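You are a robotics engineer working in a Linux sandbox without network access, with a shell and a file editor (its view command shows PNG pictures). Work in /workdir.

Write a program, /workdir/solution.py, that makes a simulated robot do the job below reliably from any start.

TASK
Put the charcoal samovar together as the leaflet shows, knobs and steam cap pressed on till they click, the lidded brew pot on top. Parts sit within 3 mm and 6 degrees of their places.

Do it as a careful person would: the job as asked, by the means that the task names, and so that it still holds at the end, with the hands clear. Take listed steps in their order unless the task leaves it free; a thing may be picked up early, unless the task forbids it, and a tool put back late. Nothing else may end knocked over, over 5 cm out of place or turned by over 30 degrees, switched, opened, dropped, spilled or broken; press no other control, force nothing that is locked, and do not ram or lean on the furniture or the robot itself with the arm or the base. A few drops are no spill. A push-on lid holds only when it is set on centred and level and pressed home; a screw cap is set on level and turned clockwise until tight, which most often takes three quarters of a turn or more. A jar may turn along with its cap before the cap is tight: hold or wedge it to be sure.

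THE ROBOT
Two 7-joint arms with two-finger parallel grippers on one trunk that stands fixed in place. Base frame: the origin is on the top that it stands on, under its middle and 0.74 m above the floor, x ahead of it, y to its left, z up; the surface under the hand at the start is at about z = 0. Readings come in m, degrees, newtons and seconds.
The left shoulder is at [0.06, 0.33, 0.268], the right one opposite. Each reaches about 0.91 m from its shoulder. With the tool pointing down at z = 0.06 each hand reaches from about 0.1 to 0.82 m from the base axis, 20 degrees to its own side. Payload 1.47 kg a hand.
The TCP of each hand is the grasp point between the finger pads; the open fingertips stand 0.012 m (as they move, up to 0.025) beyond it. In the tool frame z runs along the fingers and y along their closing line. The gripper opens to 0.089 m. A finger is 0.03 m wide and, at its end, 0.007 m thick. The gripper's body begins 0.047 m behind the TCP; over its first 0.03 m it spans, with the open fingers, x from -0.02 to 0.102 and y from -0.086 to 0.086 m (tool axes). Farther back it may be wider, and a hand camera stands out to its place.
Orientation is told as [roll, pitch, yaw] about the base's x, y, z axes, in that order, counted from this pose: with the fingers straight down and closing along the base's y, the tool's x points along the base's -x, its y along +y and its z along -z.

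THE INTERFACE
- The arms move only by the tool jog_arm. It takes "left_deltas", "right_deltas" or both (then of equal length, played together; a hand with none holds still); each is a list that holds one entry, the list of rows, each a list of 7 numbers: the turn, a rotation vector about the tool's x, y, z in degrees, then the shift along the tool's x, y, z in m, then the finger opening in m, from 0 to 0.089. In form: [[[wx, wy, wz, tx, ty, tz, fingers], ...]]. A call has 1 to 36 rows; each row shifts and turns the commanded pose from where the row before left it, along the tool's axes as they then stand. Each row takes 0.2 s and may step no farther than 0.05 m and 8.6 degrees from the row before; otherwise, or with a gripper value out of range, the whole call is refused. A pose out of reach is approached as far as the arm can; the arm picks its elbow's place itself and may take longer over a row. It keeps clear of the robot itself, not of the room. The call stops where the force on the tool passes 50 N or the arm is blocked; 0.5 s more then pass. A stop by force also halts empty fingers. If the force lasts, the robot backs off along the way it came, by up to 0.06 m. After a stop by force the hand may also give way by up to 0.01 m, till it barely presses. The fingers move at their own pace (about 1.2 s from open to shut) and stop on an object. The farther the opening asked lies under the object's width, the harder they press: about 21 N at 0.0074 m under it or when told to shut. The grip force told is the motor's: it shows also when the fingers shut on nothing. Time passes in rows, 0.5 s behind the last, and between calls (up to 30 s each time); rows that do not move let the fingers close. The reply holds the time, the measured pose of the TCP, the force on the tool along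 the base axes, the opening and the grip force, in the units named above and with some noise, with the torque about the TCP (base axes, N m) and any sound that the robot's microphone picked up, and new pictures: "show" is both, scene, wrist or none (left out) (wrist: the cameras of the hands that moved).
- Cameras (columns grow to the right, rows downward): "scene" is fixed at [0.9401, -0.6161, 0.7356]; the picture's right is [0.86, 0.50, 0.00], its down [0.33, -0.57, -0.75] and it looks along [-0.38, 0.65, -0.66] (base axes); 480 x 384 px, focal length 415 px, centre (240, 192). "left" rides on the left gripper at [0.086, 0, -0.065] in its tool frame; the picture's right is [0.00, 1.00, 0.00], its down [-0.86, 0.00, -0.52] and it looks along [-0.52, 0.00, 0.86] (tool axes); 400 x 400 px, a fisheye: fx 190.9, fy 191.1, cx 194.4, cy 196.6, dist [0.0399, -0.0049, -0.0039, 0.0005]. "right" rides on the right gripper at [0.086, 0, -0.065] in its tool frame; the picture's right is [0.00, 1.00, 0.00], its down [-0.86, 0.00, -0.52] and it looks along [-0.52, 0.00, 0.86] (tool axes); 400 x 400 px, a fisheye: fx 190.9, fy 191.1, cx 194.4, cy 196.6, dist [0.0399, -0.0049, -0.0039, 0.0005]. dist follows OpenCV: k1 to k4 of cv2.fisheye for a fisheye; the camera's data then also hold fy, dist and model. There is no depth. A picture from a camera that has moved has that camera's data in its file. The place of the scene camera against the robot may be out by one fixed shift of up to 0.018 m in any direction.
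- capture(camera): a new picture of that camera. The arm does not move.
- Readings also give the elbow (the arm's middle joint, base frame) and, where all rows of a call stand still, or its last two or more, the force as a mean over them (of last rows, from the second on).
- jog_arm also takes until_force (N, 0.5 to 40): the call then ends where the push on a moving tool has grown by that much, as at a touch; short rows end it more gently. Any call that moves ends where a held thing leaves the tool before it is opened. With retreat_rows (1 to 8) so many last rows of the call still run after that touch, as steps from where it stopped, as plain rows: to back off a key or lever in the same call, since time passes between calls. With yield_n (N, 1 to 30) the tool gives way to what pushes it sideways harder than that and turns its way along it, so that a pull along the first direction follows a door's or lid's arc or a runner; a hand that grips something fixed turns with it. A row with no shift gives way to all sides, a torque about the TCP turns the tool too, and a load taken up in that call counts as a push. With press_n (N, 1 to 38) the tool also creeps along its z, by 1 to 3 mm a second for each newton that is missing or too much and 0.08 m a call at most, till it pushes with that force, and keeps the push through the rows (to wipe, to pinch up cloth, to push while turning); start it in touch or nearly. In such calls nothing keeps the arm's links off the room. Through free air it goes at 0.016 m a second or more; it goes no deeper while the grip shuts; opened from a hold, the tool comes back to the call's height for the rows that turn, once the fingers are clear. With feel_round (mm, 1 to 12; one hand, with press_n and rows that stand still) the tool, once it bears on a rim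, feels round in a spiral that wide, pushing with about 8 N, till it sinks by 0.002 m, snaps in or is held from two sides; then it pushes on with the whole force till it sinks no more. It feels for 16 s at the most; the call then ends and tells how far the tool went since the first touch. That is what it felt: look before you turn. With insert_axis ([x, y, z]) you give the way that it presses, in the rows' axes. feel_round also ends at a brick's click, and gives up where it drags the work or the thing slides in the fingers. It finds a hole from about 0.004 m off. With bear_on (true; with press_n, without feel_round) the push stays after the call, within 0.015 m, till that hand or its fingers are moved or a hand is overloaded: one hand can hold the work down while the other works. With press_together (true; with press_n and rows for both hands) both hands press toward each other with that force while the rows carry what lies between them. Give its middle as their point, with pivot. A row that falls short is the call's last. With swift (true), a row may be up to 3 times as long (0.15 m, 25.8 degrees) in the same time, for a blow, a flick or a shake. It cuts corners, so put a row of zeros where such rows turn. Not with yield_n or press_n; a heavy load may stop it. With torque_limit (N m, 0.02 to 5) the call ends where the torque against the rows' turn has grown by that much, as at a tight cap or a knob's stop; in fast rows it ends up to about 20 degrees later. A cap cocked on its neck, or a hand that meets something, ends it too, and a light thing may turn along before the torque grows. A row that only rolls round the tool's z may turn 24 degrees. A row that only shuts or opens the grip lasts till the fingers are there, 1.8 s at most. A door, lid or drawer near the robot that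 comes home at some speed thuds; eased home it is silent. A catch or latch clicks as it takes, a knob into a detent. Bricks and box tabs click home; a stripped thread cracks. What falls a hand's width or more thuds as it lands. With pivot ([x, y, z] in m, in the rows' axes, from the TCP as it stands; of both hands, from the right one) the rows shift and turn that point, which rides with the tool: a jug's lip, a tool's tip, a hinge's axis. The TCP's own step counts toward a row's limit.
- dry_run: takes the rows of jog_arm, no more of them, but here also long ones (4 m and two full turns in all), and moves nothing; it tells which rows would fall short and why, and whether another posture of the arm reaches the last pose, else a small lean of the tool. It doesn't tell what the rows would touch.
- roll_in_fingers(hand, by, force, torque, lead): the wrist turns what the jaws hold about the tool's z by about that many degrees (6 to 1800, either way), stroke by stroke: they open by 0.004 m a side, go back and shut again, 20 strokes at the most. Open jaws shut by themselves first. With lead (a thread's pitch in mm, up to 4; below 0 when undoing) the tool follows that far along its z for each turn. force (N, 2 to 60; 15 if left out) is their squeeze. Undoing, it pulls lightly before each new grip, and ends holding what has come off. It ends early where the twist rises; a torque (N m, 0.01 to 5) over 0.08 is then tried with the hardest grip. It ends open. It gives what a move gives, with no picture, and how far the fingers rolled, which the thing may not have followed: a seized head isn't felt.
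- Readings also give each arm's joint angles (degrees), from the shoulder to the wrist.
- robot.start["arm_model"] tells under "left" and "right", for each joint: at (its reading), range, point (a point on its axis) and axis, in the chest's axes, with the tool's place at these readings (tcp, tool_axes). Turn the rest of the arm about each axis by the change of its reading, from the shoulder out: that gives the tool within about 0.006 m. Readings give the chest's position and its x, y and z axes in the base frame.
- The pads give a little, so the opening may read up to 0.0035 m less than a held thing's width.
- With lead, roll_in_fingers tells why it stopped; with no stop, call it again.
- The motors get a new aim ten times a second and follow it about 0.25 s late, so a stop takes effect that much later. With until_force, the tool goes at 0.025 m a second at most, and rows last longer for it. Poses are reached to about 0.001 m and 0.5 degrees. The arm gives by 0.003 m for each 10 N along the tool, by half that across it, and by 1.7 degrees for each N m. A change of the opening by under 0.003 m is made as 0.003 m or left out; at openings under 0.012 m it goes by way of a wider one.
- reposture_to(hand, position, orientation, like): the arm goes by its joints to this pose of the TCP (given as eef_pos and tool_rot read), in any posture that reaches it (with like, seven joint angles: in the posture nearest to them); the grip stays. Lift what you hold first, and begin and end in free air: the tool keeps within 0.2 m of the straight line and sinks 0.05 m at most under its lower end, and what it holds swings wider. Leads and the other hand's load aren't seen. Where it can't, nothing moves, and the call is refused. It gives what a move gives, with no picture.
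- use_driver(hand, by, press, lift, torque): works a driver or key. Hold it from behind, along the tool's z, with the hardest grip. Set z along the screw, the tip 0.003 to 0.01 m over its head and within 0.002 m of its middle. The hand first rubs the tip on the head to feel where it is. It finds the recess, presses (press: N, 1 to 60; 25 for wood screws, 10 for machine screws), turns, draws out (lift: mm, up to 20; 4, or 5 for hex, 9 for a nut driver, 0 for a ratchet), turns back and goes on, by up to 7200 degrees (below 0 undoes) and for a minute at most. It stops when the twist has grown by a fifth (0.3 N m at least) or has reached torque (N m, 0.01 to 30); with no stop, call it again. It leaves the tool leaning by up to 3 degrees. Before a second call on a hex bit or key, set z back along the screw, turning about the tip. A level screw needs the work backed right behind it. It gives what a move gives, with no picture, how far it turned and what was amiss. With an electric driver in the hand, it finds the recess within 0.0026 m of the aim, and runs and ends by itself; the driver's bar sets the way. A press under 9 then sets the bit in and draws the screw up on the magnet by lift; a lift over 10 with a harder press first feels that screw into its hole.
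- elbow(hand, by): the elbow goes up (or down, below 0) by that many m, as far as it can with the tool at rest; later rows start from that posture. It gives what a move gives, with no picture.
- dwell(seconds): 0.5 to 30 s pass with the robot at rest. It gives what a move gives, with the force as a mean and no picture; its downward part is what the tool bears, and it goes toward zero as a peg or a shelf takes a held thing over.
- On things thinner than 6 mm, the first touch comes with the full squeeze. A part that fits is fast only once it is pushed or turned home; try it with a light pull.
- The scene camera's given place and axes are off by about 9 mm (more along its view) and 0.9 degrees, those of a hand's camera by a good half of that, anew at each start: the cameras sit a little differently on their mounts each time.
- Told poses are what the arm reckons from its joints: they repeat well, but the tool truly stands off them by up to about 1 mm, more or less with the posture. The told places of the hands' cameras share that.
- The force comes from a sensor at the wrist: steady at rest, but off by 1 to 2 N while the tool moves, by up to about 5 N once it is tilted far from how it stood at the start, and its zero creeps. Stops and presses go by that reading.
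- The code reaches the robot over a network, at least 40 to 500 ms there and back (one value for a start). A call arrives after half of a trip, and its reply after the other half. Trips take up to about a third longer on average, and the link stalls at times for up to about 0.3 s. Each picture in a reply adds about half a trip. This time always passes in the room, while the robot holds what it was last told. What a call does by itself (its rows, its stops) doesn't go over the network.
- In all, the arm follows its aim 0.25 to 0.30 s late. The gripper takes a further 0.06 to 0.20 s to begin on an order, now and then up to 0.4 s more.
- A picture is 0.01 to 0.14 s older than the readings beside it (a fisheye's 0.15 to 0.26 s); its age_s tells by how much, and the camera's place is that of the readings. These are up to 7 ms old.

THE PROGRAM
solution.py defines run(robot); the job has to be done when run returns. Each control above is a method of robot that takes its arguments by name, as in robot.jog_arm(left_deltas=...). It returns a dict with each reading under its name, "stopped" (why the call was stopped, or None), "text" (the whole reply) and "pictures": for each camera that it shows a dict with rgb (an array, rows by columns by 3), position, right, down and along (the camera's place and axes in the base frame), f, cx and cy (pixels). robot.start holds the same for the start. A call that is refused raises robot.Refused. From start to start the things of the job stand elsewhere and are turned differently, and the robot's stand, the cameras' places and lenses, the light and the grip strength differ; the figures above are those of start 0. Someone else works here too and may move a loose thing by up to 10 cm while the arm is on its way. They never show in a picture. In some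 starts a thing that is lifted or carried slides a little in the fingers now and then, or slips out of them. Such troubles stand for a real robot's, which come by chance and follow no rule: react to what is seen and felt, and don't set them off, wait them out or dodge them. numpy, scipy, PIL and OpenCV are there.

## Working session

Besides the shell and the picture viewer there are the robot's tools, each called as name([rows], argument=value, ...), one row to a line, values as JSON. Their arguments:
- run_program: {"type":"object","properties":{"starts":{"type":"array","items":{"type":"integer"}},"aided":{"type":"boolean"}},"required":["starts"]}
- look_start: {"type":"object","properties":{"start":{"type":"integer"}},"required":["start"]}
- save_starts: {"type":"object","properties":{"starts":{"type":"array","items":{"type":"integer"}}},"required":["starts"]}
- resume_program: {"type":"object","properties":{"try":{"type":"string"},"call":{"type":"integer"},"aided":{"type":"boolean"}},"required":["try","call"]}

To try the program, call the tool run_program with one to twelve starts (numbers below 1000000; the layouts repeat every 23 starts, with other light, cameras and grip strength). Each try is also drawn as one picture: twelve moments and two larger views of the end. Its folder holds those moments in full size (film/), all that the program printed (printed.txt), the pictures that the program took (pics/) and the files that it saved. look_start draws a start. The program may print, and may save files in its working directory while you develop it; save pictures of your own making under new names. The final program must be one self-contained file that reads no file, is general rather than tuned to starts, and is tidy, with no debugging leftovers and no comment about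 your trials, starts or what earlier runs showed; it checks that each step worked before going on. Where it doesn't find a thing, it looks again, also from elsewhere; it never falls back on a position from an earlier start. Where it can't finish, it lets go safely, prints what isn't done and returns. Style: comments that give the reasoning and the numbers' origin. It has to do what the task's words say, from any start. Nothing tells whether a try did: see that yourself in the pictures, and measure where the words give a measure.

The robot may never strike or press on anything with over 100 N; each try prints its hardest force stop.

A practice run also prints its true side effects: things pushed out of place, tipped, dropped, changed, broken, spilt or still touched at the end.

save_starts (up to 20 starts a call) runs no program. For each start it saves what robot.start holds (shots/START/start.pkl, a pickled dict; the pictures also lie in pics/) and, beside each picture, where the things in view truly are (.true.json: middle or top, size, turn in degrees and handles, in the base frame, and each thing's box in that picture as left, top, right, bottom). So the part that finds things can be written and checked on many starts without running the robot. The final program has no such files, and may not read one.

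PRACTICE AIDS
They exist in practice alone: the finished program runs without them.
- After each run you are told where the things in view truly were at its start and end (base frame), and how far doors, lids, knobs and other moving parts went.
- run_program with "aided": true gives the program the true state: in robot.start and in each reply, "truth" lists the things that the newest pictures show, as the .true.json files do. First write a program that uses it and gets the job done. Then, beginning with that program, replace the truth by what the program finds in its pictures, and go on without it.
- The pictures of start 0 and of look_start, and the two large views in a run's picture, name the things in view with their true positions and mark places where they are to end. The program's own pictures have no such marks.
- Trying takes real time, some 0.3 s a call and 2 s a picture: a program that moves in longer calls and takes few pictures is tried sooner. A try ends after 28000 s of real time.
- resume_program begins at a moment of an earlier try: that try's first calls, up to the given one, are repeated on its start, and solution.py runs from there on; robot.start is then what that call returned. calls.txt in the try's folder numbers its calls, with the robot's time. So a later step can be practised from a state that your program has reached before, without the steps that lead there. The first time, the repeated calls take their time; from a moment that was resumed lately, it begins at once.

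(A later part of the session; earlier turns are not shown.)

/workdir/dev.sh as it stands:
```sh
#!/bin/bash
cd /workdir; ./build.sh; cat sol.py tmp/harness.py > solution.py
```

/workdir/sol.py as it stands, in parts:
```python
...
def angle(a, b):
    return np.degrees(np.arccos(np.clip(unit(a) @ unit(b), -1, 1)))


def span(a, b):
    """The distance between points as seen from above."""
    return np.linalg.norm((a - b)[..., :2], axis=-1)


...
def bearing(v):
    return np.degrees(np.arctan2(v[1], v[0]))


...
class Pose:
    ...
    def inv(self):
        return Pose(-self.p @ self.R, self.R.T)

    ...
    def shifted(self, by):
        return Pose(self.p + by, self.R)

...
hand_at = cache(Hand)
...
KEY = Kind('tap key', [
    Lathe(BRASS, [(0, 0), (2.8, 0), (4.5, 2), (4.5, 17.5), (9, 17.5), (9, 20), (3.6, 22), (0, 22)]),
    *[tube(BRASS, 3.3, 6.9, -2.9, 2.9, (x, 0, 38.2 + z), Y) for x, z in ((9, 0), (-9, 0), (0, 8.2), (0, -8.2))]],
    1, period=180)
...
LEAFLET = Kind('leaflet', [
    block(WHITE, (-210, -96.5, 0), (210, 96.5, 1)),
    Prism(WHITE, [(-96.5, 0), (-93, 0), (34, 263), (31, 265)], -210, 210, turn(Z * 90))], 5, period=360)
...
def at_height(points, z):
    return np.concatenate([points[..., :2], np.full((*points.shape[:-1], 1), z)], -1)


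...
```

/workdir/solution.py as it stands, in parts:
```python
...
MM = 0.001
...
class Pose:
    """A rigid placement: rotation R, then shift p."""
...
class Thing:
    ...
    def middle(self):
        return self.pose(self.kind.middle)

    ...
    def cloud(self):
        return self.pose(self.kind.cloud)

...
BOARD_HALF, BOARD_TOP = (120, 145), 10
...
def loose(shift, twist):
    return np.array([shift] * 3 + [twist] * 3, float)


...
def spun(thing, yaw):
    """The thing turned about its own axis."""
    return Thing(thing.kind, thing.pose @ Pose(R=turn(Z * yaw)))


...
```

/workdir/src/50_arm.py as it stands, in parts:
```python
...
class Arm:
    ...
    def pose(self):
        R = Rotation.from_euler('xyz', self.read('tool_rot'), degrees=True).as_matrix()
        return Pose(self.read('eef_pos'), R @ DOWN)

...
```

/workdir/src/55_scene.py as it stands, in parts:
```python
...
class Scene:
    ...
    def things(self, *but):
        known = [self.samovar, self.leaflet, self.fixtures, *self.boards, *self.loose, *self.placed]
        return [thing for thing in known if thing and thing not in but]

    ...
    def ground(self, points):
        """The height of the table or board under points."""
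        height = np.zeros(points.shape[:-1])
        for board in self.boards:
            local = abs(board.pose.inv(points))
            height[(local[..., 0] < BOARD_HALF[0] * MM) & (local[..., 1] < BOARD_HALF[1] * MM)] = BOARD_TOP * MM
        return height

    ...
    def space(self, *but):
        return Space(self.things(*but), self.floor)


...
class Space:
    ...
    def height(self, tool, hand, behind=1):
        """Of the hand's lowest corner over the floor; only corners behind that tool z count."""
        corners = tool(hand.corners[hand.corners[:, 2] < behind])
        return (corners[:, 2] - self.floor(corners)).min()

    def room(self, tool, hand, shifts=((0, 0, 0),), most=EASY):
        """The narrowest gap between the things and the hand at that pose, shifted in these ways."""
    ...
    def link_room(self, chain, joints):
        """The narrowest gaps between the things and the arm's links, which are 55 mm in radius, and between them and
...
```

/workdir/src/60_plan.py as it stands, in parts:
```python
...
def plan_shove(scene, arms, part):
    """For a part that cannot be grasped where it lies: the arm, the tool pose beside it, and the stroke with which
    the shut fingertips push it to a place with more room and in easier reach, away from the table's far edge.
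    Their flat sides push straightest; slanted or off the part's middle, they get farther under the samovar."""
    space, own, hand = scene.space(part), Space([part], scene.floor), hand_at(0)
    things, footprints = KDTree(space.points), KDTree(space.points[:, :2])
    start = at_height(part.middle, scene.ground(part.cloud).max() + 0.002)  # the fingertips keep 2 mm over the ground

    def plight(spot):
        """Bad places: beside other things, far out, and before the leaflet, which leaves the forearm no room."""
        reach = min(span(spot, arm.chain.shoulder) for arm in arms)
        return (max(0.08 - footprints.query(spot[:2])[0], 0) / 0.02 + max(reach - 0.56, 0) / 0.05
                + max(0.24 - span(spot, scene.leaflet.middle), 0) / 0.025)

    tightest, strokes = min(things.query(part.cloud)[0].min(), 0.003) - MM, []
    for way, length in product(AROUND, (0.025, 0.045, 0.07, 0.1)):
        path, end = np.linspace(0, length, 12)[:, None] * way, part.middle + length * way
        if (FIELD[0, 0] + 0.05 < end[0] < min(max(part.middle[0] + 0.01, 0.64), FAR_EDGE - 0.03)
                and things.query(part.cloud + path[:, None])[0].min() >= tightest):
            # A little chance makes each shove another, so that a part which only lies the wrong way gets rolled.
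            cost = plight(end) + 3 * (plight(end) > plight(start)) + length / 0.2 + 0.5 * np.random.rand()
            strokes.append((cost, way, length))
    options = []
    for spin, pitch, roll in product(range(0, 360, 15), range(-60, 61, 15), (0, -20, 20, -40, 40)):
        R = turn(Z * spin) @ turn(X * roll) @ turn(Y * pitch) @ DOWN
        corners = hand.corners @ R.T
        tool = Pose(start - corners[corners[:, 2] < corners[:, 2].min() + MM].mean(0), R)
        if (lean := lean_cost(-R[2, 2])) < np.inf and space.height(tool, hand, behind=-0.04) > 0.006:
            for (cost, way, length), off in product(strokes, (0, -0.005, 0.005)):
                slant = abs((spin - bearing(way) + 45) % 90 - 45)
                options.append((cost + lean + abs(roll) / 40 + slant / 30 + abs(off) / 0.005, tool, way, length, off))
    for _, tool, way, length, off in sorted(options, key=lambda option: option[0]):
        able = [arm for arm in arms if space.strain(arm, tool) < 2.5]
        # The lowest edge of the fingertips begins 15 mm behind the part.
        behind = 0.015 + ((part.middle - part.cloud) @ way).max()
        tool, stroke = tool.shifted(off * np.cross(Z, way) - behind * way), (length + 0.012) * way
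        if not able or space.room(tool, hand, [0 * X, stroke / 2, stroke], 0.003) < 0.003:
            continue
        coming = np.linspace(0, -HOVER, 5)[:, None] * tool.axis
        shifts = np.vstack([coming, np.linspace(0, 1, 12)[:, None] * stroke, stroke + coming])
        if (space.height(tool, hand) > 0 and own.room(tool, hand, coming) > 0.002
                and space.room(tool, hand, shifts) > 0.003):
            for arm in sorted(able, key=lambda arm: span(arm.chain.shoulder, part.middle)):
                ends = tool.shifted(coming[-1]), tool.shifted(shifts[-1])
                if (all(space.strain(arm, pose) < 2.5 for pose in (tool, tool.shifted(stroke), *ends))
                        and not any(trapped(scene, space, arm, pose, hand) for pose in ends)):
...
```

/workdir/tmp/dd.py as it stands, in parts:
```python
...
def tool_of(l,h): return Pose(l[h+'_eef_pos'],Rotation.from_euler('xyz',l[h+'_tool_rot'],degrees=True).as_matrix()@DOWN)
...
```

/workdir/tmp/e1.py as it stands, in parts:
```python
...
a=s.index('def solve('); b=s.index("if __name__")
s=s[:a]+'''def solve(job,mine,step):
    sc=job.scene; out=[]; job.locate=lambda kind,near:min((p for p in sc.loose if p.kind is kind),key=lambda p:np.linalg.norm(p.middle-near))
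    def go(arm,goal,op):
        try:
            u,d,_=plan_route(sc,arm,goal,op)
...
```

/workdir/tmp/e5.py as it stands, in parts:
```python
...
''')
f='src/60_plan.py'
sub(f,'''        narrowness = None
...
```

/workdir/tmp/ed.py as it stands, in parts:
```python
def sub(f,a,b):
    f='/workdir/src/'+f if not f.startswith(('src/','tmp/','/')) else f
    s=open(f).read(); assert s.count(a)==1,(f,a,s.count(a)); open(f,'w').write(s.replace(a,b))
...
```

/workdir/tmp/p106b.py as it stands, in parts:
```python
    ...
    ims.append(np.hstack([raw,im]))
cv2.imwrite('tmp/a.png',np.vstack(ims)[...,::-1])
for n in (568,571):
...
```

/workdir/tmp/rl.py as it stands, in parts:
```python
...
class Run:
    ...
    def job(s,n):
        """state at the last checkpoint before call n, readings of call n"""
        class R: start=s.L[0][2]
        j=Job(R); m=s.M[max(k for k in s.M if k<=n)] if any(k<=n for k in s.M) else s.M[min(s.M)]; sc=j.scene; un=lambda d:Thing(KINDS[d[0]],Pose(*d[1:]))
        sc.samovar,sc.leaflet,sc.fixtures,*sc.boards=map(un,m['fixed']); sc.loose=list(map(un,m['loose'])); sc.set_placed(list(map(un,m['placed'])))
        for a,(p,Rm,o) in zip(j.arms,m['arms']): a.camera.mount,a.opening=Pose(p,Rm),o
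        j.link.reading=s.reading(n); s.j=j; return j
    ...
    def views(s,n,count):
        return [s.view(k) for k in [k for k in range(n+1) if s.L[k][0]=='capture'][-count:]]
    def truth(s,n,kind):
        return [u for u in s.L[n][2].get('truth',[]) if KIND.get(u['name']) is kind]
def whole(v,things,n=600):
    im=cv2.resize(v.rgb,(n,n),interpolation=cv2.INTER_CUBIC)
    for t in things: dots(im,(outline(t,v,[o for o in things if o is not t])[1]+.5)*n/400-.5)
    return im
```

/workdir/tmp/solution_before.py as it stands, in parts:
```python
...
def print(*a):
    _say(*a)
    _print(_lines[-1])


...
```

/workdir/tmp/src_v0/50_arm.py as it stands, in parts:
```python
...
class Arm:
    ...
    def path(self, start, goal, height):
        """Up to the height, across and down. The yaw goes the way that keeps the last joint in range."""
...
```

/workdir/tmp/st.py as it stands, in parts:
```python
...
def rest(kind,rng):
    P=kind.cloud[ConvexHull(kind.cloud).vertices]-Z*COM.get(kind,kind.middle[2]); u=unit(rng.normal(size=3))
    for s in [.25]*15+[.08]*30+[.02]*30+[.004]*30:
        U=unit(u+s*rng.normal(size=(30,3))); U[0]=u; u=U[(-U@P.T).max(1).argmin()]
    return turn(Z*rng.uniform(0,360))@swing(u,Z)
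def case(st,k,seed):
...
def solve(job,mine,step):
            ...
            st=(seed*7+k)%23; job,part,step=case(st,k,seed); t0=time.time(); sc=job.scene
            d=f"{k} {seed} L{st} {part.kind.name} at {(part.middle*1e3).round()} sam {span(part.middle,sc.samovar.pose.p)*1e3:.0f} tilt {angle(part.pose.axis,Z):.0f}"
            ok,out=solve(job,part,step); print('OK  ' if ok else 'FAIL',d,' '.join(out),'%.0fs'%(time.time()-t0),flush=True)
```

```bash
cd /workdir; grep -n "key\|SHOVE\|NO PLAN" runs/038_start106/say.txt | sed -n 1,60p | cut -c1-170; cat tmp/rl.py
```

```text
13:[  46    83s]    tap key [ 670.3 -286.5   36.9] tilt 1 yaw 131
45:[ 129   289s] -- step 2 tap key
46:[ 141   319s] examine tap key [ 670.1 -287.4   36.6] merit 0.61 d[ 1.1 -0.4 -0.4] yaw-1.2
47:[ 141   319s] plan tap key seat right cost 0.5 lean 0 0 w 31.8 open 52 44 gcost 0.50
50:[ 151   343s] Trying again: the tap key slipped out of the fingers.
51:[ 151   343s] -- step 2 tap key
52:[ 164   373s] examine tap key [ 653.  -287.2   25. ] merit 0.00 d[ 40.  -78.2  13. ] tilt 84.4/73 yaw-77.2
53:[ 164   373s] SOUGHT tap key [ 613.6 -209.4   12.1]
54:[ 176   409s] examine tap key [ 613.7 -208.8   12. ] merit 0.56 d[ 0.7  0.2 -0. ] tilt 73.4/73 yaw0.2
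60:[ 192   441s] plan tap key ASIDE tilt 0 right cost 7.2 lean 34 40 w 18.000000000000004 open 29 30 gcost 1.74
66:[ 212   498s] -- step 2 tap key
67:[ 225   530s] examine tap key [ 534.2 -226.9   36.6] merit 0.00 d[-10.8 -31.9  27.6] tilt 0.0/103 yaw-65.5
68:[ 225   530s] SOUGHT tap key [591.   58.8   7.9]
69:[ 237   562s] examine tap key [562.1  25.5  26.4] merit 0.00 d[ 17.1 220.5  17.4] tilt 14.8/103 yaw-39.8
70:[ 237   562s] SOUGHT tap key [388.3 438.8   9.7]
71:[ 250   602s] examine tap key [394.1 457.2  26.2] merit 0.00 d[-150.9  652.2   17.2] tilt 162.0/103 yaw47.5
72:[ 276   653s] SOUGHT tap key [ 546.4 -194.6    8.6]
73:[ 287   692s] examine tap key [ 545.7 -195.2    9.2] merit 0.52 d[ 0.7 -0.2  0.2] tilt 101.8/103 yaw-1.4
74:[ 287   692s] NO PLAN
75:[ 287   692s] SHOVE tap key right lean 36 [-21.2 -79.2   0. ]
76:[ 296   732s] -- step 2 tap key
77:[ 309   770s] examine tap key [ 505.9 -261.6   36.4] merit 0.00 d[-40.1 -67.6  28.4] tilt 16.0/100 yaw11.2
78:[ 309   770s] SOUGHT tap key [ 546.7 -193.8    8.5]
79:[ 321   809s] examine tap key [ 546.7 -193.5    8. ] merit 0.52 d[0.7 0.5 0. ] tilt 101.2/100 yaw0.6
80:[ 321   809s] NO PLAN
81:[ 321   809s] SHOVE tap key right lean 15 [-55.1  14.8   0. ]
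82:[ 328   840s] -- step 2 tap key
83:[ 341   876s] examine tap key [ 514.2 -194.1    8.5] merit 0.41 d[ 1.2 -0.1  0.5] tilt 95.3/99 yaw-5.4
84:[ 341   876s] NO PLAN
85:[ 341   876s] SHOVE tap key right lean 15 [-35.7   9.6   0. ]
86:[ 349   918s] -- step 2 tap key
87:[ 362   954s] examine tap key [ 502.4 -193.4    8. ] merit 0.57 d[ 1.4  0.6 -0. ] tilt 100.3/99 yaw1.6
88:[ 362   954s] NO PLAN
89:[ 362   954s] SHOVE tap key right lean 30 [57.  0.  0.]
90:[ 369   999s] -- step 2 tap key
"""a logged run: views, scene at a checkpoint"""
from dd import *
import sol
KINDS={k.name:k for k in (*KIND.values(),FIXTURES)}
class Run:
    def __init__(s,run):
        s.dir=glob.glob(f'/workdir/runs/{run}*')[0]; s.L=pickle.load(open(s.dir+'/log.pkl','rb')); s.M=pickle.load(open(s.dir+'/marks.pkl','rb'))
        import re; m=re.findall(r"^_RESUME = \(.*, (\d+)\)",open(s.dir+'/solution.py').read(),re.M)
        if m: s.L=[s.L[0]]*int(m[-1])+s.L
    def reading(s,n):
        while isinstance(s.L[n][2],str) or s.L[n][0]=='capture': n-=1
        return s.L[n][2]
    def job(s,n):
        """state at the last checkpoint before call n, readings of call n"""
        class R: start=s.L[0][2]
        j=Job(R); m=s.M[max(k for k in s.M if k<=n)] if any(k<=n for k in s.M) else s.M[min(s.M)]; sc=j.scene; un=lambda d:Thing(KINDS[d[0]],Pose(*d[1:]))
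        sc.samovar,sc.leaflet,sc.fixtures,*sc.boards=map(un,m['fixed']); sc.loose=list(map(un,m['loose'])); sc.set_placed(list(map(un,m['placed'])))
        for a,(p,Rm,o) in zip(j.arms,m['arms']): a.camera.mount,a.opening=Pose(p,Rm),o
        j.link.reading=s.reading(n); s.j=j; return j
    def view(s,n):
        h=s.L[n][1]['camera']; p=dict(s.L[n][2]['pictures'][h]); p['rgb']=cv2.imdecode(p['rgb'],1); l=s.reading(n)
        return View(p,next(a for a in s.j.arms if a.name==h).camera,tool_of(l,h),l[h+'_grip_width'])
    def views(s,n,count):
        return [s.view(k) for k in [k for k in range(n+1) if s.L[k][0]=='capture'][-count:]]
    def truth(s,n,kind):
        return [u for u in s.L[n][2].get('truth',[]) if KIND.get(u['name']) is kind]
def whole(v,things,n=600):
    im=cv2.resize(v.rgb,(n,n),interpolation=cv2.INTER_CUBIC)
    for t in things: dots(im,(outline(t,v,[o for o in things if o is not t])[1]+.5)*n/400-.5)
    return im
```

```bash
cd /workdir; ./py - <<'E'
import sys; sys.path.insert(0,'tmp')
from ed import *
f='60_plan.py'
sub(f,'''                and things.query(part.cloud + path[:, None])[0].min() >= tightest):''','''                and things.query(part.cloud + path[:, None])[0].min() >= tightest
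                and scene.ground(part.middle + path).max() <= scene.ground(part.middle)):''')
sub(f,'''    start = at_height(part.middle, scene.ground(part.cloud).max() + 0.002)  # the fingertips keep 2 mm over the ground
''','''    start = at_height(part.middle, scene.ground(part.middle) + 0.002)  # the fingertips keep 2 mm over the ground
''')
sub(f,'''        if not able or space.room(tool, hand, [0 * X, stroke / 2, stroke], 0.003) < 0.003:
''','''        # From over a board they still meet a part beside it: the flattest is 17 mm high, the board 10.
        if able and space.height(tool, hand) < 0:
            tool = tool.shifted(Z * (0.0035 - space.height(tool, hand)))
        if not able or space.room(tool, hand, [0 * X, stroke / 2, stroke], 0.003) < 0.003:
''')
E
./build.sh; cat > tmp/q106k.py <<'E'
from rl import *
import time
r=Run('038_start106'); j=r.job(296); sc=j.scene
key=[p for p in sc.loose if p.kind is KEY][0]; key.pose=key.pose.shifted(np.array([.5457,-.1952,.0092])-key.middle)
b=min(sc.boards,key=lambda b:span(b.pose.p,key.middle)); print(b.pose.p,bearing(b.pose.R[:,0]),b.pose.inv(key.middle),key.pose.axis,key.pose.R[:,0],sc.samovar.pose.p)
v=r.views(287,3); cv2.imwrite('tmp/a.png',np.hstack([whole(x,sc.things(),500) for x in v])[...,::-1])
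for k in range(4):
    t=time.time(); a,tool,stroke=plan_shove(sc,j.arms,key); print(a.name,tool.p,angle(tool.axis,-Z),tool(hand_at(0).corners)[:,2].min(),stroke,time.time()-t)
E
./py tmp/q106k.py
```

```text
[ 0.55 -0.33 -0.  ] 87.72140533884885 [0.13 0.01 0.01] [-0.77  0.6  -0.2 ] [-0.63 -0.75  0.2 ] [ 0.54 -0.02  0.  ]
right [ 0.57 -0.23  0.04] 14.999999999999996 0.013500000000000002 [-0.06  0.06  0.  ] 2.0868542194366455
right [ 0.56 -0.23  0.04] 0.0 0.013500000000000002 [-0.01  0.06  0.  ] 2.132540225982666
right [ 0.57 -0.23  0.04] 0.0 0.013499999999999998 [-0.03  0.05  0.  ] 2.0779759883880615
right [ 0.57 -0.23  0.04] 14.999999999999996 0.013500000000000002 [-0.06  0.06  0.  ] 2.1835501194000244
```

View /workdir/tmp/a.png

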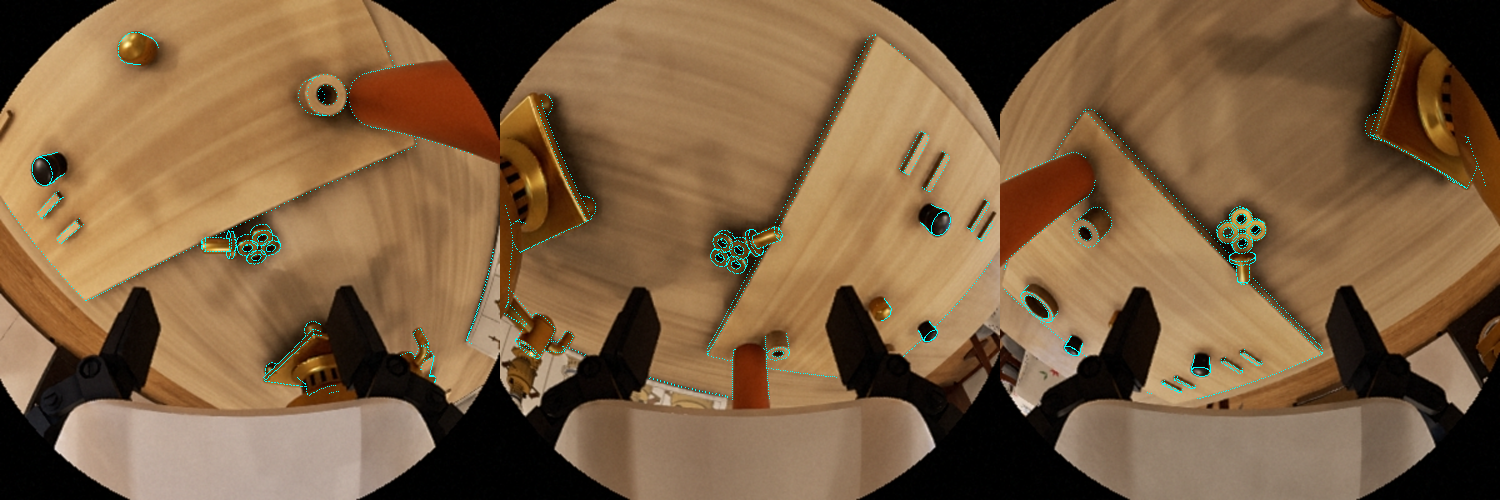

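```bash
cd /workdir; cat > tmp/se.py <<'E'
"""stress test: a part lying on the table right beside a board's edge"""
from st import *
def case2(st,k,seed):
    job,part,step=case(st,k,seed); sc=job.scene; rng=np.random.default_rng(seed+999); kind=part.kind
    sc.loose.remove(part); tree=KDTree(np.vstack([t.cloud for t in sc.things(*sc.boards)]))
    while True:
        b=sc.boards[rng.integers(2)]; ax=rng.integers(2); s=rng.choice([-1,1]); n=b.pose.R[:,ax]*s; t=b.pose.R[:,1-ax]
        R=rest(kind,rng); part.pose=Pose(b.pose.p+n*.3+t*rng.uniform(-1,1)*BOARD_HALF[1-ax]*MM,R)
        part.pose=part.pose.shifted(-Z*part.cloud[:,2].min())
        low=part.cloud[part.cloud[:,2]<.01]
        part.pose=part.pose.shifted(-n*(((low-b.pose.p)@n).min()-BOARD_HALF[ax]*MM-rng.uniform(0,.003)))
        if not kind.period: part.pose=spun(part,bearing(part.pose.R[2])).pose
        if .33<part.middle[0]<.715 and abs(part.middle[1])<.5 and tree.query(part.cloud)[0].min()>.001: break
    sc.loose.append(part); return job,part,step
for k in map(int,sys.argv[1].split(',')):
    for seed in range(int(sys.argv[2]),int(sys.argv[3])):
        st=(seed*7+k)%23; job,part,step=case2(st,k,seed); t0=time.time(); sc=job.scene
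        d=f"{k} {seed} L{st} {part.kind.name} at {(part.middle*1e3).round()} sam {span(part.middle,sc.samovar.pose.p)*1e3:.0f} tilt {angle(part.pose.axis,Z):.0f}"
        ok,out=solve(job,part,step); print('OK  ' if ok else 'FAIL',d,' '.join(out),'%.0fs'%(time.time()-t0),flush=True)
E
./dev.sh; echo "_RESUME = ('/workdir/runs/038_start106/marks.pkl', 296)
_UNTIL = 2" >> solution.py; (timeout 1500 ./py tmp/se.py 0,2,5,6 0 8 > tmp/se1.txt 2>&1 &)
```

```text
(no output)
```

resume_program(try="038_start106", call=296, aided=true)

```text
start 106: the program ran to its end; ended at 1239 s after 190 calls; force stops 0; side effects: none; picture: runs/040_start106/film.png
truly, at the start (base frame, m): charcoal samovar middle [0.521, -0.04, 0.075], turned -54.0 degrees; copper flue middle [0.432, -0.243, 0.07], turned -76.0 degrees; ring lid middle [0.438, 0.214, 0.026], turned -178.0 degrees; tap key middle [0.669, -0.287, 0.037], turned -49.0 degrees; wooden grip middle [0.434, -0.338, 0.019], turned 49.0 degrees; wooden grip middle [0.647, -0.444, 0.019], turned -75.0 degrees; samovar crown middle [0.512, 0.325, 0.027], turned -73.0 degrees; little brew pot middle [0.652, 0.215, 0.036], turned -100.0 degrees; brew pot lid middle [0.674, 0.366, 0.018], turned -130.0 degrees; black lid knob middle [0.516, -0.424, 0.021], turned 180.0 degrees; black lid knob middle [0.618, -0.312, 0.021], turned -68.0 degrees; steam cap middle [0.529, -0.328, 0.019], turned -136.0 degrees; samovar leaflet middle [0.213, -0.047, 0.133], turned 86.0 degrees; polishing board middle [0.55, -0.331, 0.015], turned 88.0 degrees; drying board middle [0.54, 0.235, 0.005], turned 90.0 degrees
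truly, at the end (base frame, m): charcoal samovar middle [0.52, -0.04, 0.075], turned -55.0 degrees; copper flue middle [0.432, -0.243, 0.07], turned -76.0 degrees; ring lid middle [0.438, 0.214, 0.026], turned -178.0 degrees; tap key middle [0.472, -0.074, 0.099], turned 126.0 degrees; wooden grip middle [0.594, -0.095, 0.126], turned 125.0 degrees; wooden grip middle [0.493, 0.049, 0.126], turned -55.0 degrees; samovar crown middle [0.512, 0.325, 0.027], turned -73.0 degrees; little brew pot middle [0.652, 0.215, 0.036], turned -100.0 degrees; brew pot lid middle [0.674, 0.366, 0.018], turned -130.0 degrees; black lid knob middle [0.516, -0.424, 0.021], turned 180.0 degrees; black lid knob middle [0.618, -0.312, 0.021], turned -68.0 degrees; steam cap middle [0.529, -0.328, 0.019], turned -136.0 degrees; samovar leaflet middle [0.217, -0.011, 0.133], turned 84.0 degrees; polishing board middle [0.55, -0.33, 0.015], turned 88.0 degrees; gilt-rimmed glass middle [0.338, 0.535, 0.051], turned 90.0 degrees; glass holder middle [0.422, 0.508, 0.038], turned 90.0 degrees
[ 383  1003s] Trying again: the right arm was stopped: stopped in row 10 (right hand): the arm was blocked (upper arm on something outside); the commanded pose is now the measured one.
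[ 486  1238s] Traceback (most recent call last):
  File "solution.py", line 2472, in run
    _run(_spy)
    ~~~~^^^^^^
  File "solution.py", line 2277, in run
    job.work()
    ~~~~~~~~^^
  File "solution.py", line 2265, in work
    self.advance(step)
    ~~~~~~~~~~~~^^^^^^
  File "solution.py", line 2422, in _adv
    raise RuntimeError('enough')
RuntimeError: enough
```

```bash
cd /workdir; cut -c1-200 runs/040_start106/say.txt; cat tmp/se1.txt
```

```text
[ 296     0s] -- step 2 tap key
[ 309   770s] examine tap key [ 509.2 -262.7   35. ] merit 0.00 d[-36.8 -68.7  27. ] tilt 27.2/100 yaw3.2
[ 309   770s] SOUGHT tap key [ 546.6 -193.8    7.5]
[ 321   810s] examine tap key [ 546.7 -193.4    8.2] merit 0.54 d[0.7 0.6 0.2] tilt 101.6/100 yaw-0.0
[ 321   810s] NO PLAN
[ 321   810s] SHOVE tap key right lean 15 [-58.  58.   0.]
[ 328   840s] -- step 2 tap key
[ 341   875s] examine tap key [ 506.  -158.8   11. ] merit 0.38 d[-0.   0.2  3. ] tilt 97.8/99 yaw-5.8
[ 341   875s] plan tap key ASIDE tilt 100 right cost 1.3 lean 5 0 w 18.000000000000004 open 38 30 gcost 1.11
[ 349   902s]   rest share 0.32 moved [-0.2  0.   0.1] [-0.   0.2  0. ] d[4.5 0.3 3. ] tilt 98.1/99 yaw-2.6
[ 350   904s]   taken w 17.7 grip 22.5 hover d[4.7 0.2 3. ] tilt 97.8/99 yaw-2.4
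[ 354   918s]   load share 0.47 moved [ 0.4 -0.2  1.4] [ 0.   1.5 -0. ] d[0.4 2.  2.4] tilt 101.4/101 yaw-3.5
[ 356   925s]     touch 3 short by [-0.   0.8  4.7] F [ 0.7 -0.7  1.2]
[ 358   929s]   put aside [ 560.6 -250.4   19.2] tilt 100
[ 358   929s] -- step 2 tap key
[ 371   963s] examine tap key [ 561.7 -253.2   18.1] merit 0.61 d[ 0.7 -0.2  0.1] tilt 101.3/100 yaw0.6
[ 371   963s] plan tap key ASIDE tilt 0 right cost 6.6 lean 41 60 w 31.8 open 52 44 gcost 1.44
[ 379   988s]   rest share 0.42 moved [ 0.1  0.1 -0.1] [-0.  -0.1  0. ] d[ 1.3 -0.4 -0. ] tilt 101.1/100 yaw1.0
[ 380   990s]   taken w 31.9 grip 23.1 hover d[ 1.8 -0.1  0.1] tilt 101.3/100 yaw0.8
[ 383  1003s] Trying again: the right arm was stopped: stopped in row 10 (right hand): the arm was blocked (upper arm on something outside); the commanded pose is now the measured one.
[ 387  1014s]   load share 0.63 moved [ 0.6 -0.4  1. ] [0.  2.2 0.1] d[0.4 1.8 0.1] tilt 2.0/2 yaw-0.1
[ 389  1020s]     touch 3 short by [-0.3  0.9  8.3] F [0.  1.  0.8]
[ 391  1024s]   put aside [ 560.2 -250.4   37. ] tilt 0
[ 425  1084s] REFOUND [544.3 -22.9  -0. ] [[0.7, 3682.78], [0.65, 515.27]] d[ 0.2  0.5 -0. ] yaw-0.3
[ 425  1084s]    REVIEW ring lid [438.8 213.6  26.3] tilt 1
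[ 425  1084s]    REVIEW flue [ 432.9 -242.6   69.7] tilt 0
[ 425  1084s]    REVIEW brew pot [652.1 214.   36.7] tilt 1
[ 425  1084s]    REVIEW crown [512.5 324.8  26.8] tilt 1
[ 425  1084s]    REVIEW pot lid [674.3 365.5  18.8] tilt 34
[ 425  1084s]    REVIEW tap key [ 560.3 -251.8   36.2] tilt 0
[ 425  1084s]    REVIEW lid knob [ 517.  -424.    18.3] tilt 0
[ 425  1084s]    REVIEW lid knob [ 619.8 -311.7   19.7] tilt 1
[ 425  1084s]    REVIEW steam cap [ 531.  -327.5   17.7] tilt 1
[ 425  1084s] -- step 2 tap key
[ 436  1132s] examine tap key [ 560.1 -252.5   36.6] merit 0.64 d[ 1.1 -0.5 -0.4] yaw-0.1
[ 444  1147s]   track True [[0.63, 1540.52], [0.61, 246.5]] d[ 0.4 -0.  -0. ] yaw-0.1
[ 444  1147s]   sits True [-0.9  0.3  0.3] deg 0.2 d[ 0.7  1.2 -0.1] yaw-0.0 tilt 0.1
[ 452  1161s]   track True [[0.62, 1574.67], [0.56, 262.85]] d[ 0.6  0.8 -0. ] yaw-0.2
[ 452  1161s]   sits True [-0.1  0.3  0.3] deg 0.6 d[ 0.4  0.  -0.1] yaw0.3 tilt -0.2
[ 452  1161s] CHECKED
[ 452  1161s] plan tap key seat right cost 0.5 lean 0 0 w 31.8 open 52 44 gcost 0.50
[ 462  1183s]   rest share 0.62 moved [-0.4 -0.2  0.1] [-0.1 -0.6 -0. ] d[ 0.8  0.1 -0.4] tilt 0.6/1 yaw-0.3
[ 463  1186s]   taken w 31.9 grip 22.8 hover d[ 0.9  0.7 -0.4] tilt 0.0/1 yaw0.1
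[ 467  1194s]   load share 0.69 moved [-1.4  0.1  2.6] [ 0.  -1.9 -0. ] d[-0.5 -0.3 -0.7] tilt 2.0/0 yaw-0.2
[ 467  1194s]   track True [[0.68, 1235.02], [0.65, 176.05]] d[ 0.6  0.2 -0. ] yaw-0.3
[ 470  1201s]   load share 0.68 moved [0. 0. 0.] [0. 0. 0.] d[ 0.1 -0.   0. ] tilt 0.3/2 yaw-0.3
[ 470  1201s]   track True [[0.5, 885.86], [0.7, 106.17]] d[-0.1  0.7 -0. ] yaw-0.3
[ 474  1209s]     touch 3 short by [ 0.  -0.7 22.2] F [ 0.7 -1.2  0.5]
[ 475  1212s]     touch 8 short by [0.2 0.2 6.9] F [-0.1 -2.3  1.9]
[ 486  1238s]   track True [[0.65, 1321.88], [0.68, 232.83]] d[ 1.4  0.8 -0. ] yaw0.5
[ 486  1238s]   sits True [-0.7  0.6 -0.9] deg 2.5 d[ 1.   1.  -0.7] tilt 2.0/0 yaw1.0
[ 486  1238s] DONE tap key cpu 60
[ 486  1238s] -- step 3 flue
[ 486  1238s] Traceback (most recent call last):
  File "solution.py", line 2472, in run
    _run(_spy)
    ~~~~^^^^^^
  File "solution.py", line 2277, in run
    job.work()
    ~~~~~~~~^^
  File "solution.py", line 2265, in work
    self.advance(step)
    ~~~~~~~~~~~~^^^^^^
  File "solution.py", line 2422, in _adv
    raise RuntimeError('enough')
RuntimeError: enough

[ 486  1238s] END {'jog_arm': array([  98. ,  272.6, 1069.2]), 'reposture_to': array([ 46. , 127.5, 169. ]), 'capture': array([46. , 36.7,  0. ])} pictures 46 cpu 60
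OK   0 0 L0 wooden grip at [ 387. -411.    9.] sam 425 tilt 90 r0.6/w18/10/18/t90 1s
OK   0 1 L7 wooden grip at [ 382. -366.    9.] sam 345 tilt 90 R>r3.2/w55/0/0/t90 r0.4/w18/0/15/t90 2s
OK   0 2 L14 wooden grip at [375. 290.   9.] sam 356 tilt 90 l5.0/w18/10/10/t90 2s
OK   0 3 L21 wooden grip at [652. 362.   9.] sam 448 tilt 90 R>l0.6/w18/0/0/t90 l0.3/w18/0/15/t90 3s
OK   0 4 L5 wooden grip at [448. -89.   9.] sam 216 tilt 90 l2.9/w18/10/10/t90 2s
OK   0 5 L12 wooden grip at [672. 187.   9.] sam 205 tilt 90 R>l1.9/w18/0/0/t90 l0.3/w18/0/15/t90 3s
OK   0 6 L19 wooden grip at [ 694. -110.    9.] sam 187 tilt 90 R>r6.1/w55/20/5/t90 l0.3/w18/0/15/t90 3s
OK   0 7 L3 wooden grip at [647.  90.   9.] sam 143 tilt 90 l0.3/w18/0/15/t90 1s
OK   2 0 L2 tap key at [712. 225.   8.] sam 233 tilt 100 R>l3.0/w18/3/0/t100 l3.3/w32/40/60/t0 6s
OK   2 1 L9 tap key at [ 367. -360.    8.] sam 406 tilt 100 R>r1.8/w32/10/10/t100 r3.9/w32/40/60/t0 6s
OK   2 2 L16 tap key at [369. 248.   8.] sam 385 tilt 100 R>l1.6/w18/11/18/t100 R>l8.9/w18/40/60/t0 l0.5/w32/0/0/t0 11s
OK   2 3 L0 tap key at [605. 448.   8.] sam 461 tilt 100 R>l4.0/w18/3/15/t100 R>l8.9/w18/40/60/t0 l0.5/w32/0/0/t0 10s
OK   2 4 L7 tap key at [ 431. -182.    8.] sam 161 tilt 100 S>l57/15[2s] R>r1.9/w32/3/0/t100 r3.2/w32/40/60/t0 12s
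OK   2 5 L14 tap key at [681.  87.   8.] sam 176 tilt 100 R>l1.5/w18/3/0/t100 l3.3/w32/50/50/t0 8s
OK   2 6 L21 tap key at [585.  76.   8.] sam 163 tilt 100 R>l1.3/w18/3/0/t100 R>l5.4/w32/40/60/t0 l0.5/w32/0/0/t0 8s
OK   2 7 L5 tap key at [633. 179.   8.] sam 110 tilt 100 N>l0.9/w58/0/0/t0 R>l3.3/w18/24/20/t100 R>l6.9/w18/60/40/t0 l0.5/w32/0/0/t0 18s
OK   5 0 L5 steam cap at [707. 231.   8.] sam 197 tilt 89 R>l2.0/w18/1/7/t97 R>l4.4/w17/37/34/t26 l0.4/w17/10/10/t0 20s
OK   5 1 L12 steam cap at [ 379. -248.    8.] sam 352 tilt 89 R>r2.6/w18/10/12/t97 R>r4.3/w17/37/34/t26 r0.4/w17/0/0/t0 17s
OK   5 2 L19 steam cap at [ 563. -366.    8.] sam 412 tilt 89 S>r82/0[1s] R>r3.5/w17/9/55/t26 r0.4/w17/0/0/t0 14s
OK   5 3 L3 steam cap at [628. 368.   9.] sam 417 tilt 180 R>l1.7/w17/30/30/t120 R>l3.2/w17/48/24/t26 l0.4/w17/0/0/t0 16s
OK   5 4 L10 steam cap at [ 431. -252.    8.] sam 191 tilt 89 R>r6.4/w17/9/55/t26 r0.4/w17/10/10/t0 10s
OK   5 5 L17 steam cap at [672. 203.   9.] sam 263 tilt 0 l0.9/w17/0/0/t0 3s
OK   5 6 L1 steam cap at [ 683. -183.    9.] sam 149 tilt 0 r0.8/w17/0/0/t0 3s
OK   5 7 L8 steam cap at [648. 148.   8.] sam 136 tilt 89 N>l0.2/w58/0/0/t0 R>l4.0/w17/29/37/t97 R>l3.2/w17/57/23/t17 l0.4/w17/0/0/t0 26s
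OK   6 0 L6 lid knob at [694. 147.   9.] sam 214 tilt 84 R>l4.8/w21/12/7/t85 R>l2.6/w20/35/36/t15 l0.1/w20/0/0/t0 14s
OK   6 1 L13 lid knob at [ 383. -358.    9.] sam 429 tilt 84 R>r6.6/w21/6/5/t85 R>r5.8/w20/45/25/t15 r0.4/w20/10/10/t0 16s
OK   6 2 L20 lid knob at [380. 318.   9.] sam 370 tilt 84 R>l1.6/w17/14/15/t85 R>l2.0/w20/45/25/t15 l0.1/w20/0/0/t0 12s
OK   6 3 L4 lid knob at [621. 464.  11.] sam 400 tilt 180 R>l1.7/w17/30/30/t120 R>l2.1/w20/23/46/t15 l0.2/w20/0/0/t0 11s
OK   6 4 L11 lid knob at [436. -92.   9.] sam 145 tilt 84 R>r1.0/w20/16/15/t85 R>r2.3/w20/15/58/t15 r0.2/w20/0/0/t0 14s
OK   6 5 L18 lid knob at [649. 198.   9.] sam 196 tilt 84 R>l2.5/w20/34/35/t15 l0.3/w20/0/0/t0 8s
OK   6 6 L2 lid knob at [670. -85.   9.] sam 147 tilt 84 R>r1.9/w17/14/15/t85 R>r1.8/w20/45/25/t15 l0.1/w20/0/0/t0 14s
OK   6 7 L9 lid knob at [629.  81.   9.] sam 120 tilt 84 N>l1.3/w58/0/0/t0 R>l8.6/w17/44/18/t22 l0.4/w20/10/10/t0 20s
```

View /workdir/runs/040_start106/film.png

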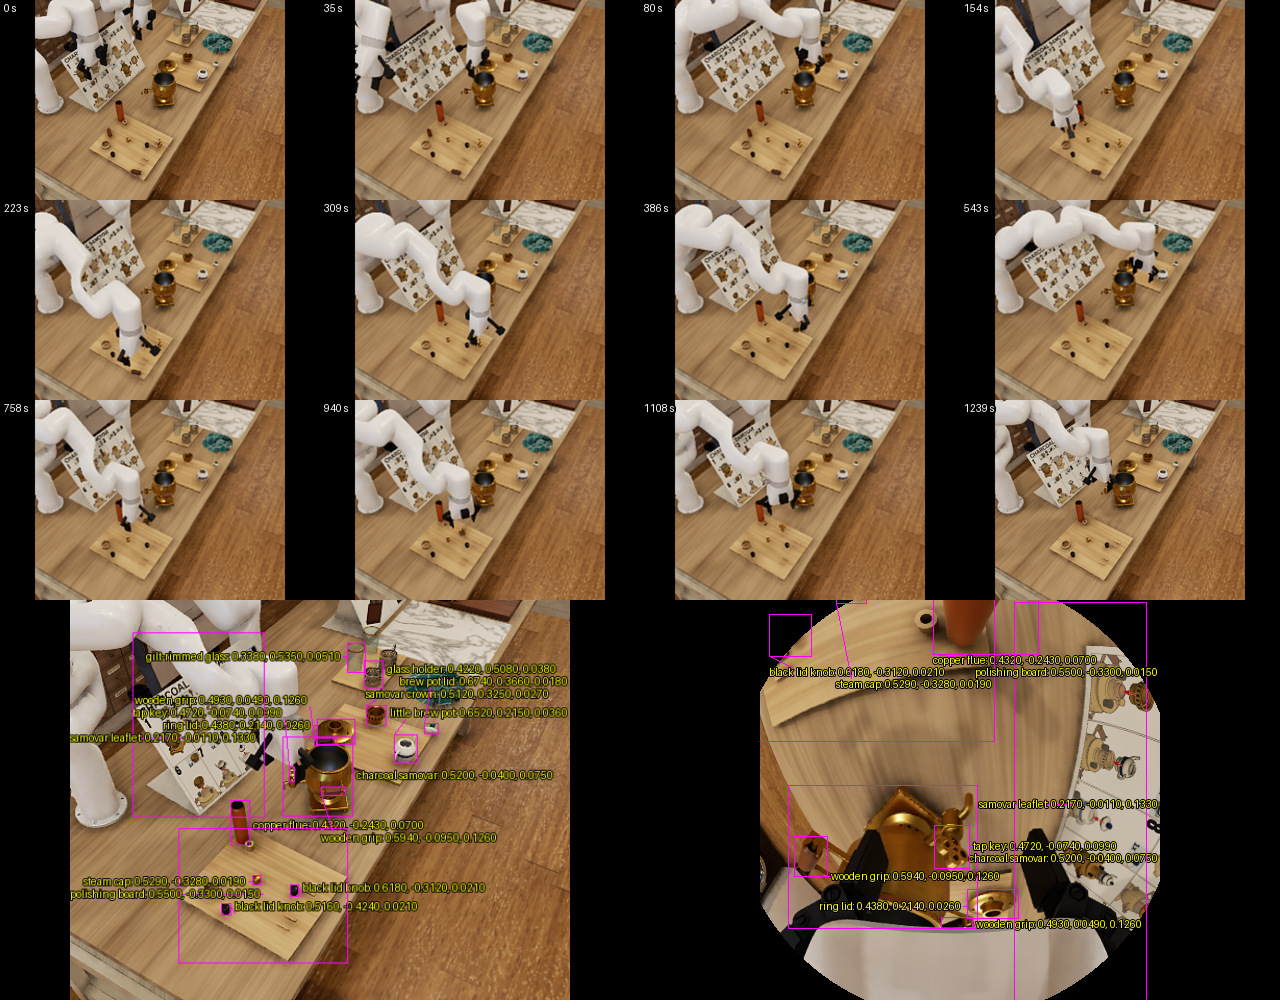

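```bash
cd /workdir; cat > tmp/q040.py <<'E'
from rl import *
np.set_printoptions(precision=1,suppress=True,linewidth=200)
r=Run('040_start106'); j=r.job(380); sc=j.scene; a=j.arms[1]
print('believed leaflet',sc.leaflet.pose.p*1e3,bearing(sc.leaflet.pose.R[:,0]),sc.leaflet.middle*1e3)
last=None
for n in range(297,len(r.L)):
    if r.L[n][0]=='capture':
        u=r.truth(n,LEAFLET)
        if u and (u[0]['centre'],u[0]['yaw'])!=last: last=u[0]['centre'],u[0]['yaw']; print(n,last)
sp=sc.space()
for n in range(376,392):
    nm,arg,l=r.L[n]
    if nm=='capture': continue
    q=np.array(l['right_joint angles']); T=tool_of(l,'right'); s=a.chain.solve(T)
    print(n,nm,len(arg.get('right_deltas',[[]])[0]),T.p*1e3,round(angle(T.axis,-Z)),q,np.array(l['right_elbow'])*1e3,'room',np.array(sp.link_room(a.chain,q))*1e3,'| solve',s,s is not None and np.array(sp.link_room(a.chain,s))*1e3,l['stopped'] and l['stopped'][:30])
print(r.L[382][1], np.round(r.L[383][1]['right_deltas'][0][0],4))
E
./py tmp/q040.py
```

```text
believed leaflet [210.3 -47.3   0. ] 86.97150216789935 [210.3 -47.3 132.5]
313 ([0.213, -0.047, 0.133], 86.0)
396 ([0.217, -0.011, 0.133], 84.0)
377 jog_arm 10 [ 563.1 -270.5   40.2] 41 [-10.3  31.9   2.6 111.1  46.4  58.7  42. ] [ 257.  -363.   489.2] room [56.7 25.9] | solve [ -8.   32.    0.  110.8  47.7  59.6  41.3] [55.9 31.3] None
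378 jog_arm 1 [ 563.1 -270.7   40.4] 41 [-10.3  31.9   2.6 111.1  46.4  58.7  42. ] [ 257.  -363.   489.2] room [56.7 25.9] | solve [ -8.   31.9   0.  110.8  47.6  59.6  41.3] [55.9 31.3] None
380 jog_arm 5 [ 563.1 -270.6   65.6] 41 [-10.3  28.7   2.3 111.4  45.4  60.9  44.1] [ 244.  -360.9  500. ] room [58.2 25.9] | solve [ -8.3  28.7   0.  111.4  46.5  61.5  43.4] [57.6 30.5] None
381 jog_arm 12 [ 563.  -271.6  215.5] 41 [-10.7  14.7   0.9 106.3  40.4  76.2  56.5] [ 183.1 -353.   538. ] room [62.8 24.8] | solve [-10.   14.8   0.  106.2  40.6  76.4  56.4] [62.7 26.8] None
382 reposture_to 0 [ 609.1 -278.1  215.4] 60 [ -17.3   32.5    2.1   88.3   51.9   91.9 -127.7] [ 252.9 -388.1  487.1] room [58.5 10.9] | solve [ -15.8   32.6    0.    88.1   52.7   92.6 -128. ] [58.1 14.8] None
383 jog_arm 15 [ 608.9 -277.8  129.8] 60 [ -17.1   39.7    2.6   90.4   51.8   85.6 -134.5] [ 277.8 -394.9  460. ] room [36.9 11.4] | solve [ -15.1   39.7    0.    90.2   53.1   86.5 -135. ] [36.8 15.7] stopped in row 10 (right hand)
384 jog_arm 7 [ 609.1 -277.9  210. ] 60 [ -18.2   32.8    3.3   88.6   51.4   91.1 -127.9] [ 253.8 -390.   486. ] room [57.6  9.6] | solve [ -15.7   32.8    0.    88.5   52.7   92.  -128.5] [57.6 15.1] None
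385 reposture_to 0 [ 570.9 -275.   209.3] 60 [ -13.6   36.3   -1.1   81.9   44.9  103.9 -135.2] [ 270.1 -382.   473. ] room [47.1 18.5] | solve [ -14.4   36.3    0.    82.    44.5  103.5 -134.9] [47.1 16.2] None
386 jog_arm 14 [ 570.5 -274.3   84.9] 60 [ -13.4   47.1   -0.1   84.2   43.6   93.8 -143.1] [ 304.  -387.9  429. ] room [14.7 19. ] | solve [ -13.5   47.1    0.    84.1   43.5   93.8 -143.1] [14.7 18.9] None
388 jog_arm 2 [ 571.5 -275.4   75.6] 58 [ -12.6   47.    -0.5   84.9   42.7   91.7 -143.7] [ 304. -385.  430.] room [15.  21.1] | solve [ -13.    47.     0.    84.8   42.5   91.6 -143.5] [14.9 20.1] None
389 jog_arm 18 [ 571.2 -274.    50.7] 58 [ -11.6   49.8   -1.6   84.3   43.6   90.3 -145.4] [ 311.9 -382.8  417. ] room [ 6.6 22.3] | solve [ -12.7   49.7    0.    84.4   42.6   89.7 -144.9] [ 6.8 20.9] stopped in row 15 (right hand)
390 jog_arm 1 [ 571.2 -274.    50.6] 58 [ -11.6   49.8   -1.6   84.3   43.6   90.3 -145.4] [ 311.9 -382.8  417. ] room [ 6.6 22.3] | solve [ -12.7   49.7    0.    84.4   42.6   89.7 -144.9] [ 6.8 20.9] None
391 jog_arm 7 [ 586.2 -309.    74.5] 58 [ -14.7   51.4   -2.    77.    42.1   96.  -143.4] [ 313.1 -398.   410.1] room [ 1.8 15.5] | solve [ -16.    51.3    0.    77.4   40.8   95.2 -142.9] [ 2.2 14.2] None
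{'hand': 'right', 'position': [0.609089615480193, -0.2780673347254655, 0.21560000000000007], 'orientation': [0.018962046874217174, 60.065976166233085, -81.91869015234778], 'like': [-15.714572548917014, 32.620373069802305, 0.0, 87.91603701268393, 52.558873622836586, 92.715810074403, -127.90261957831619]} [ 0. -0.  0. -0. -0.  0.  0.]
```

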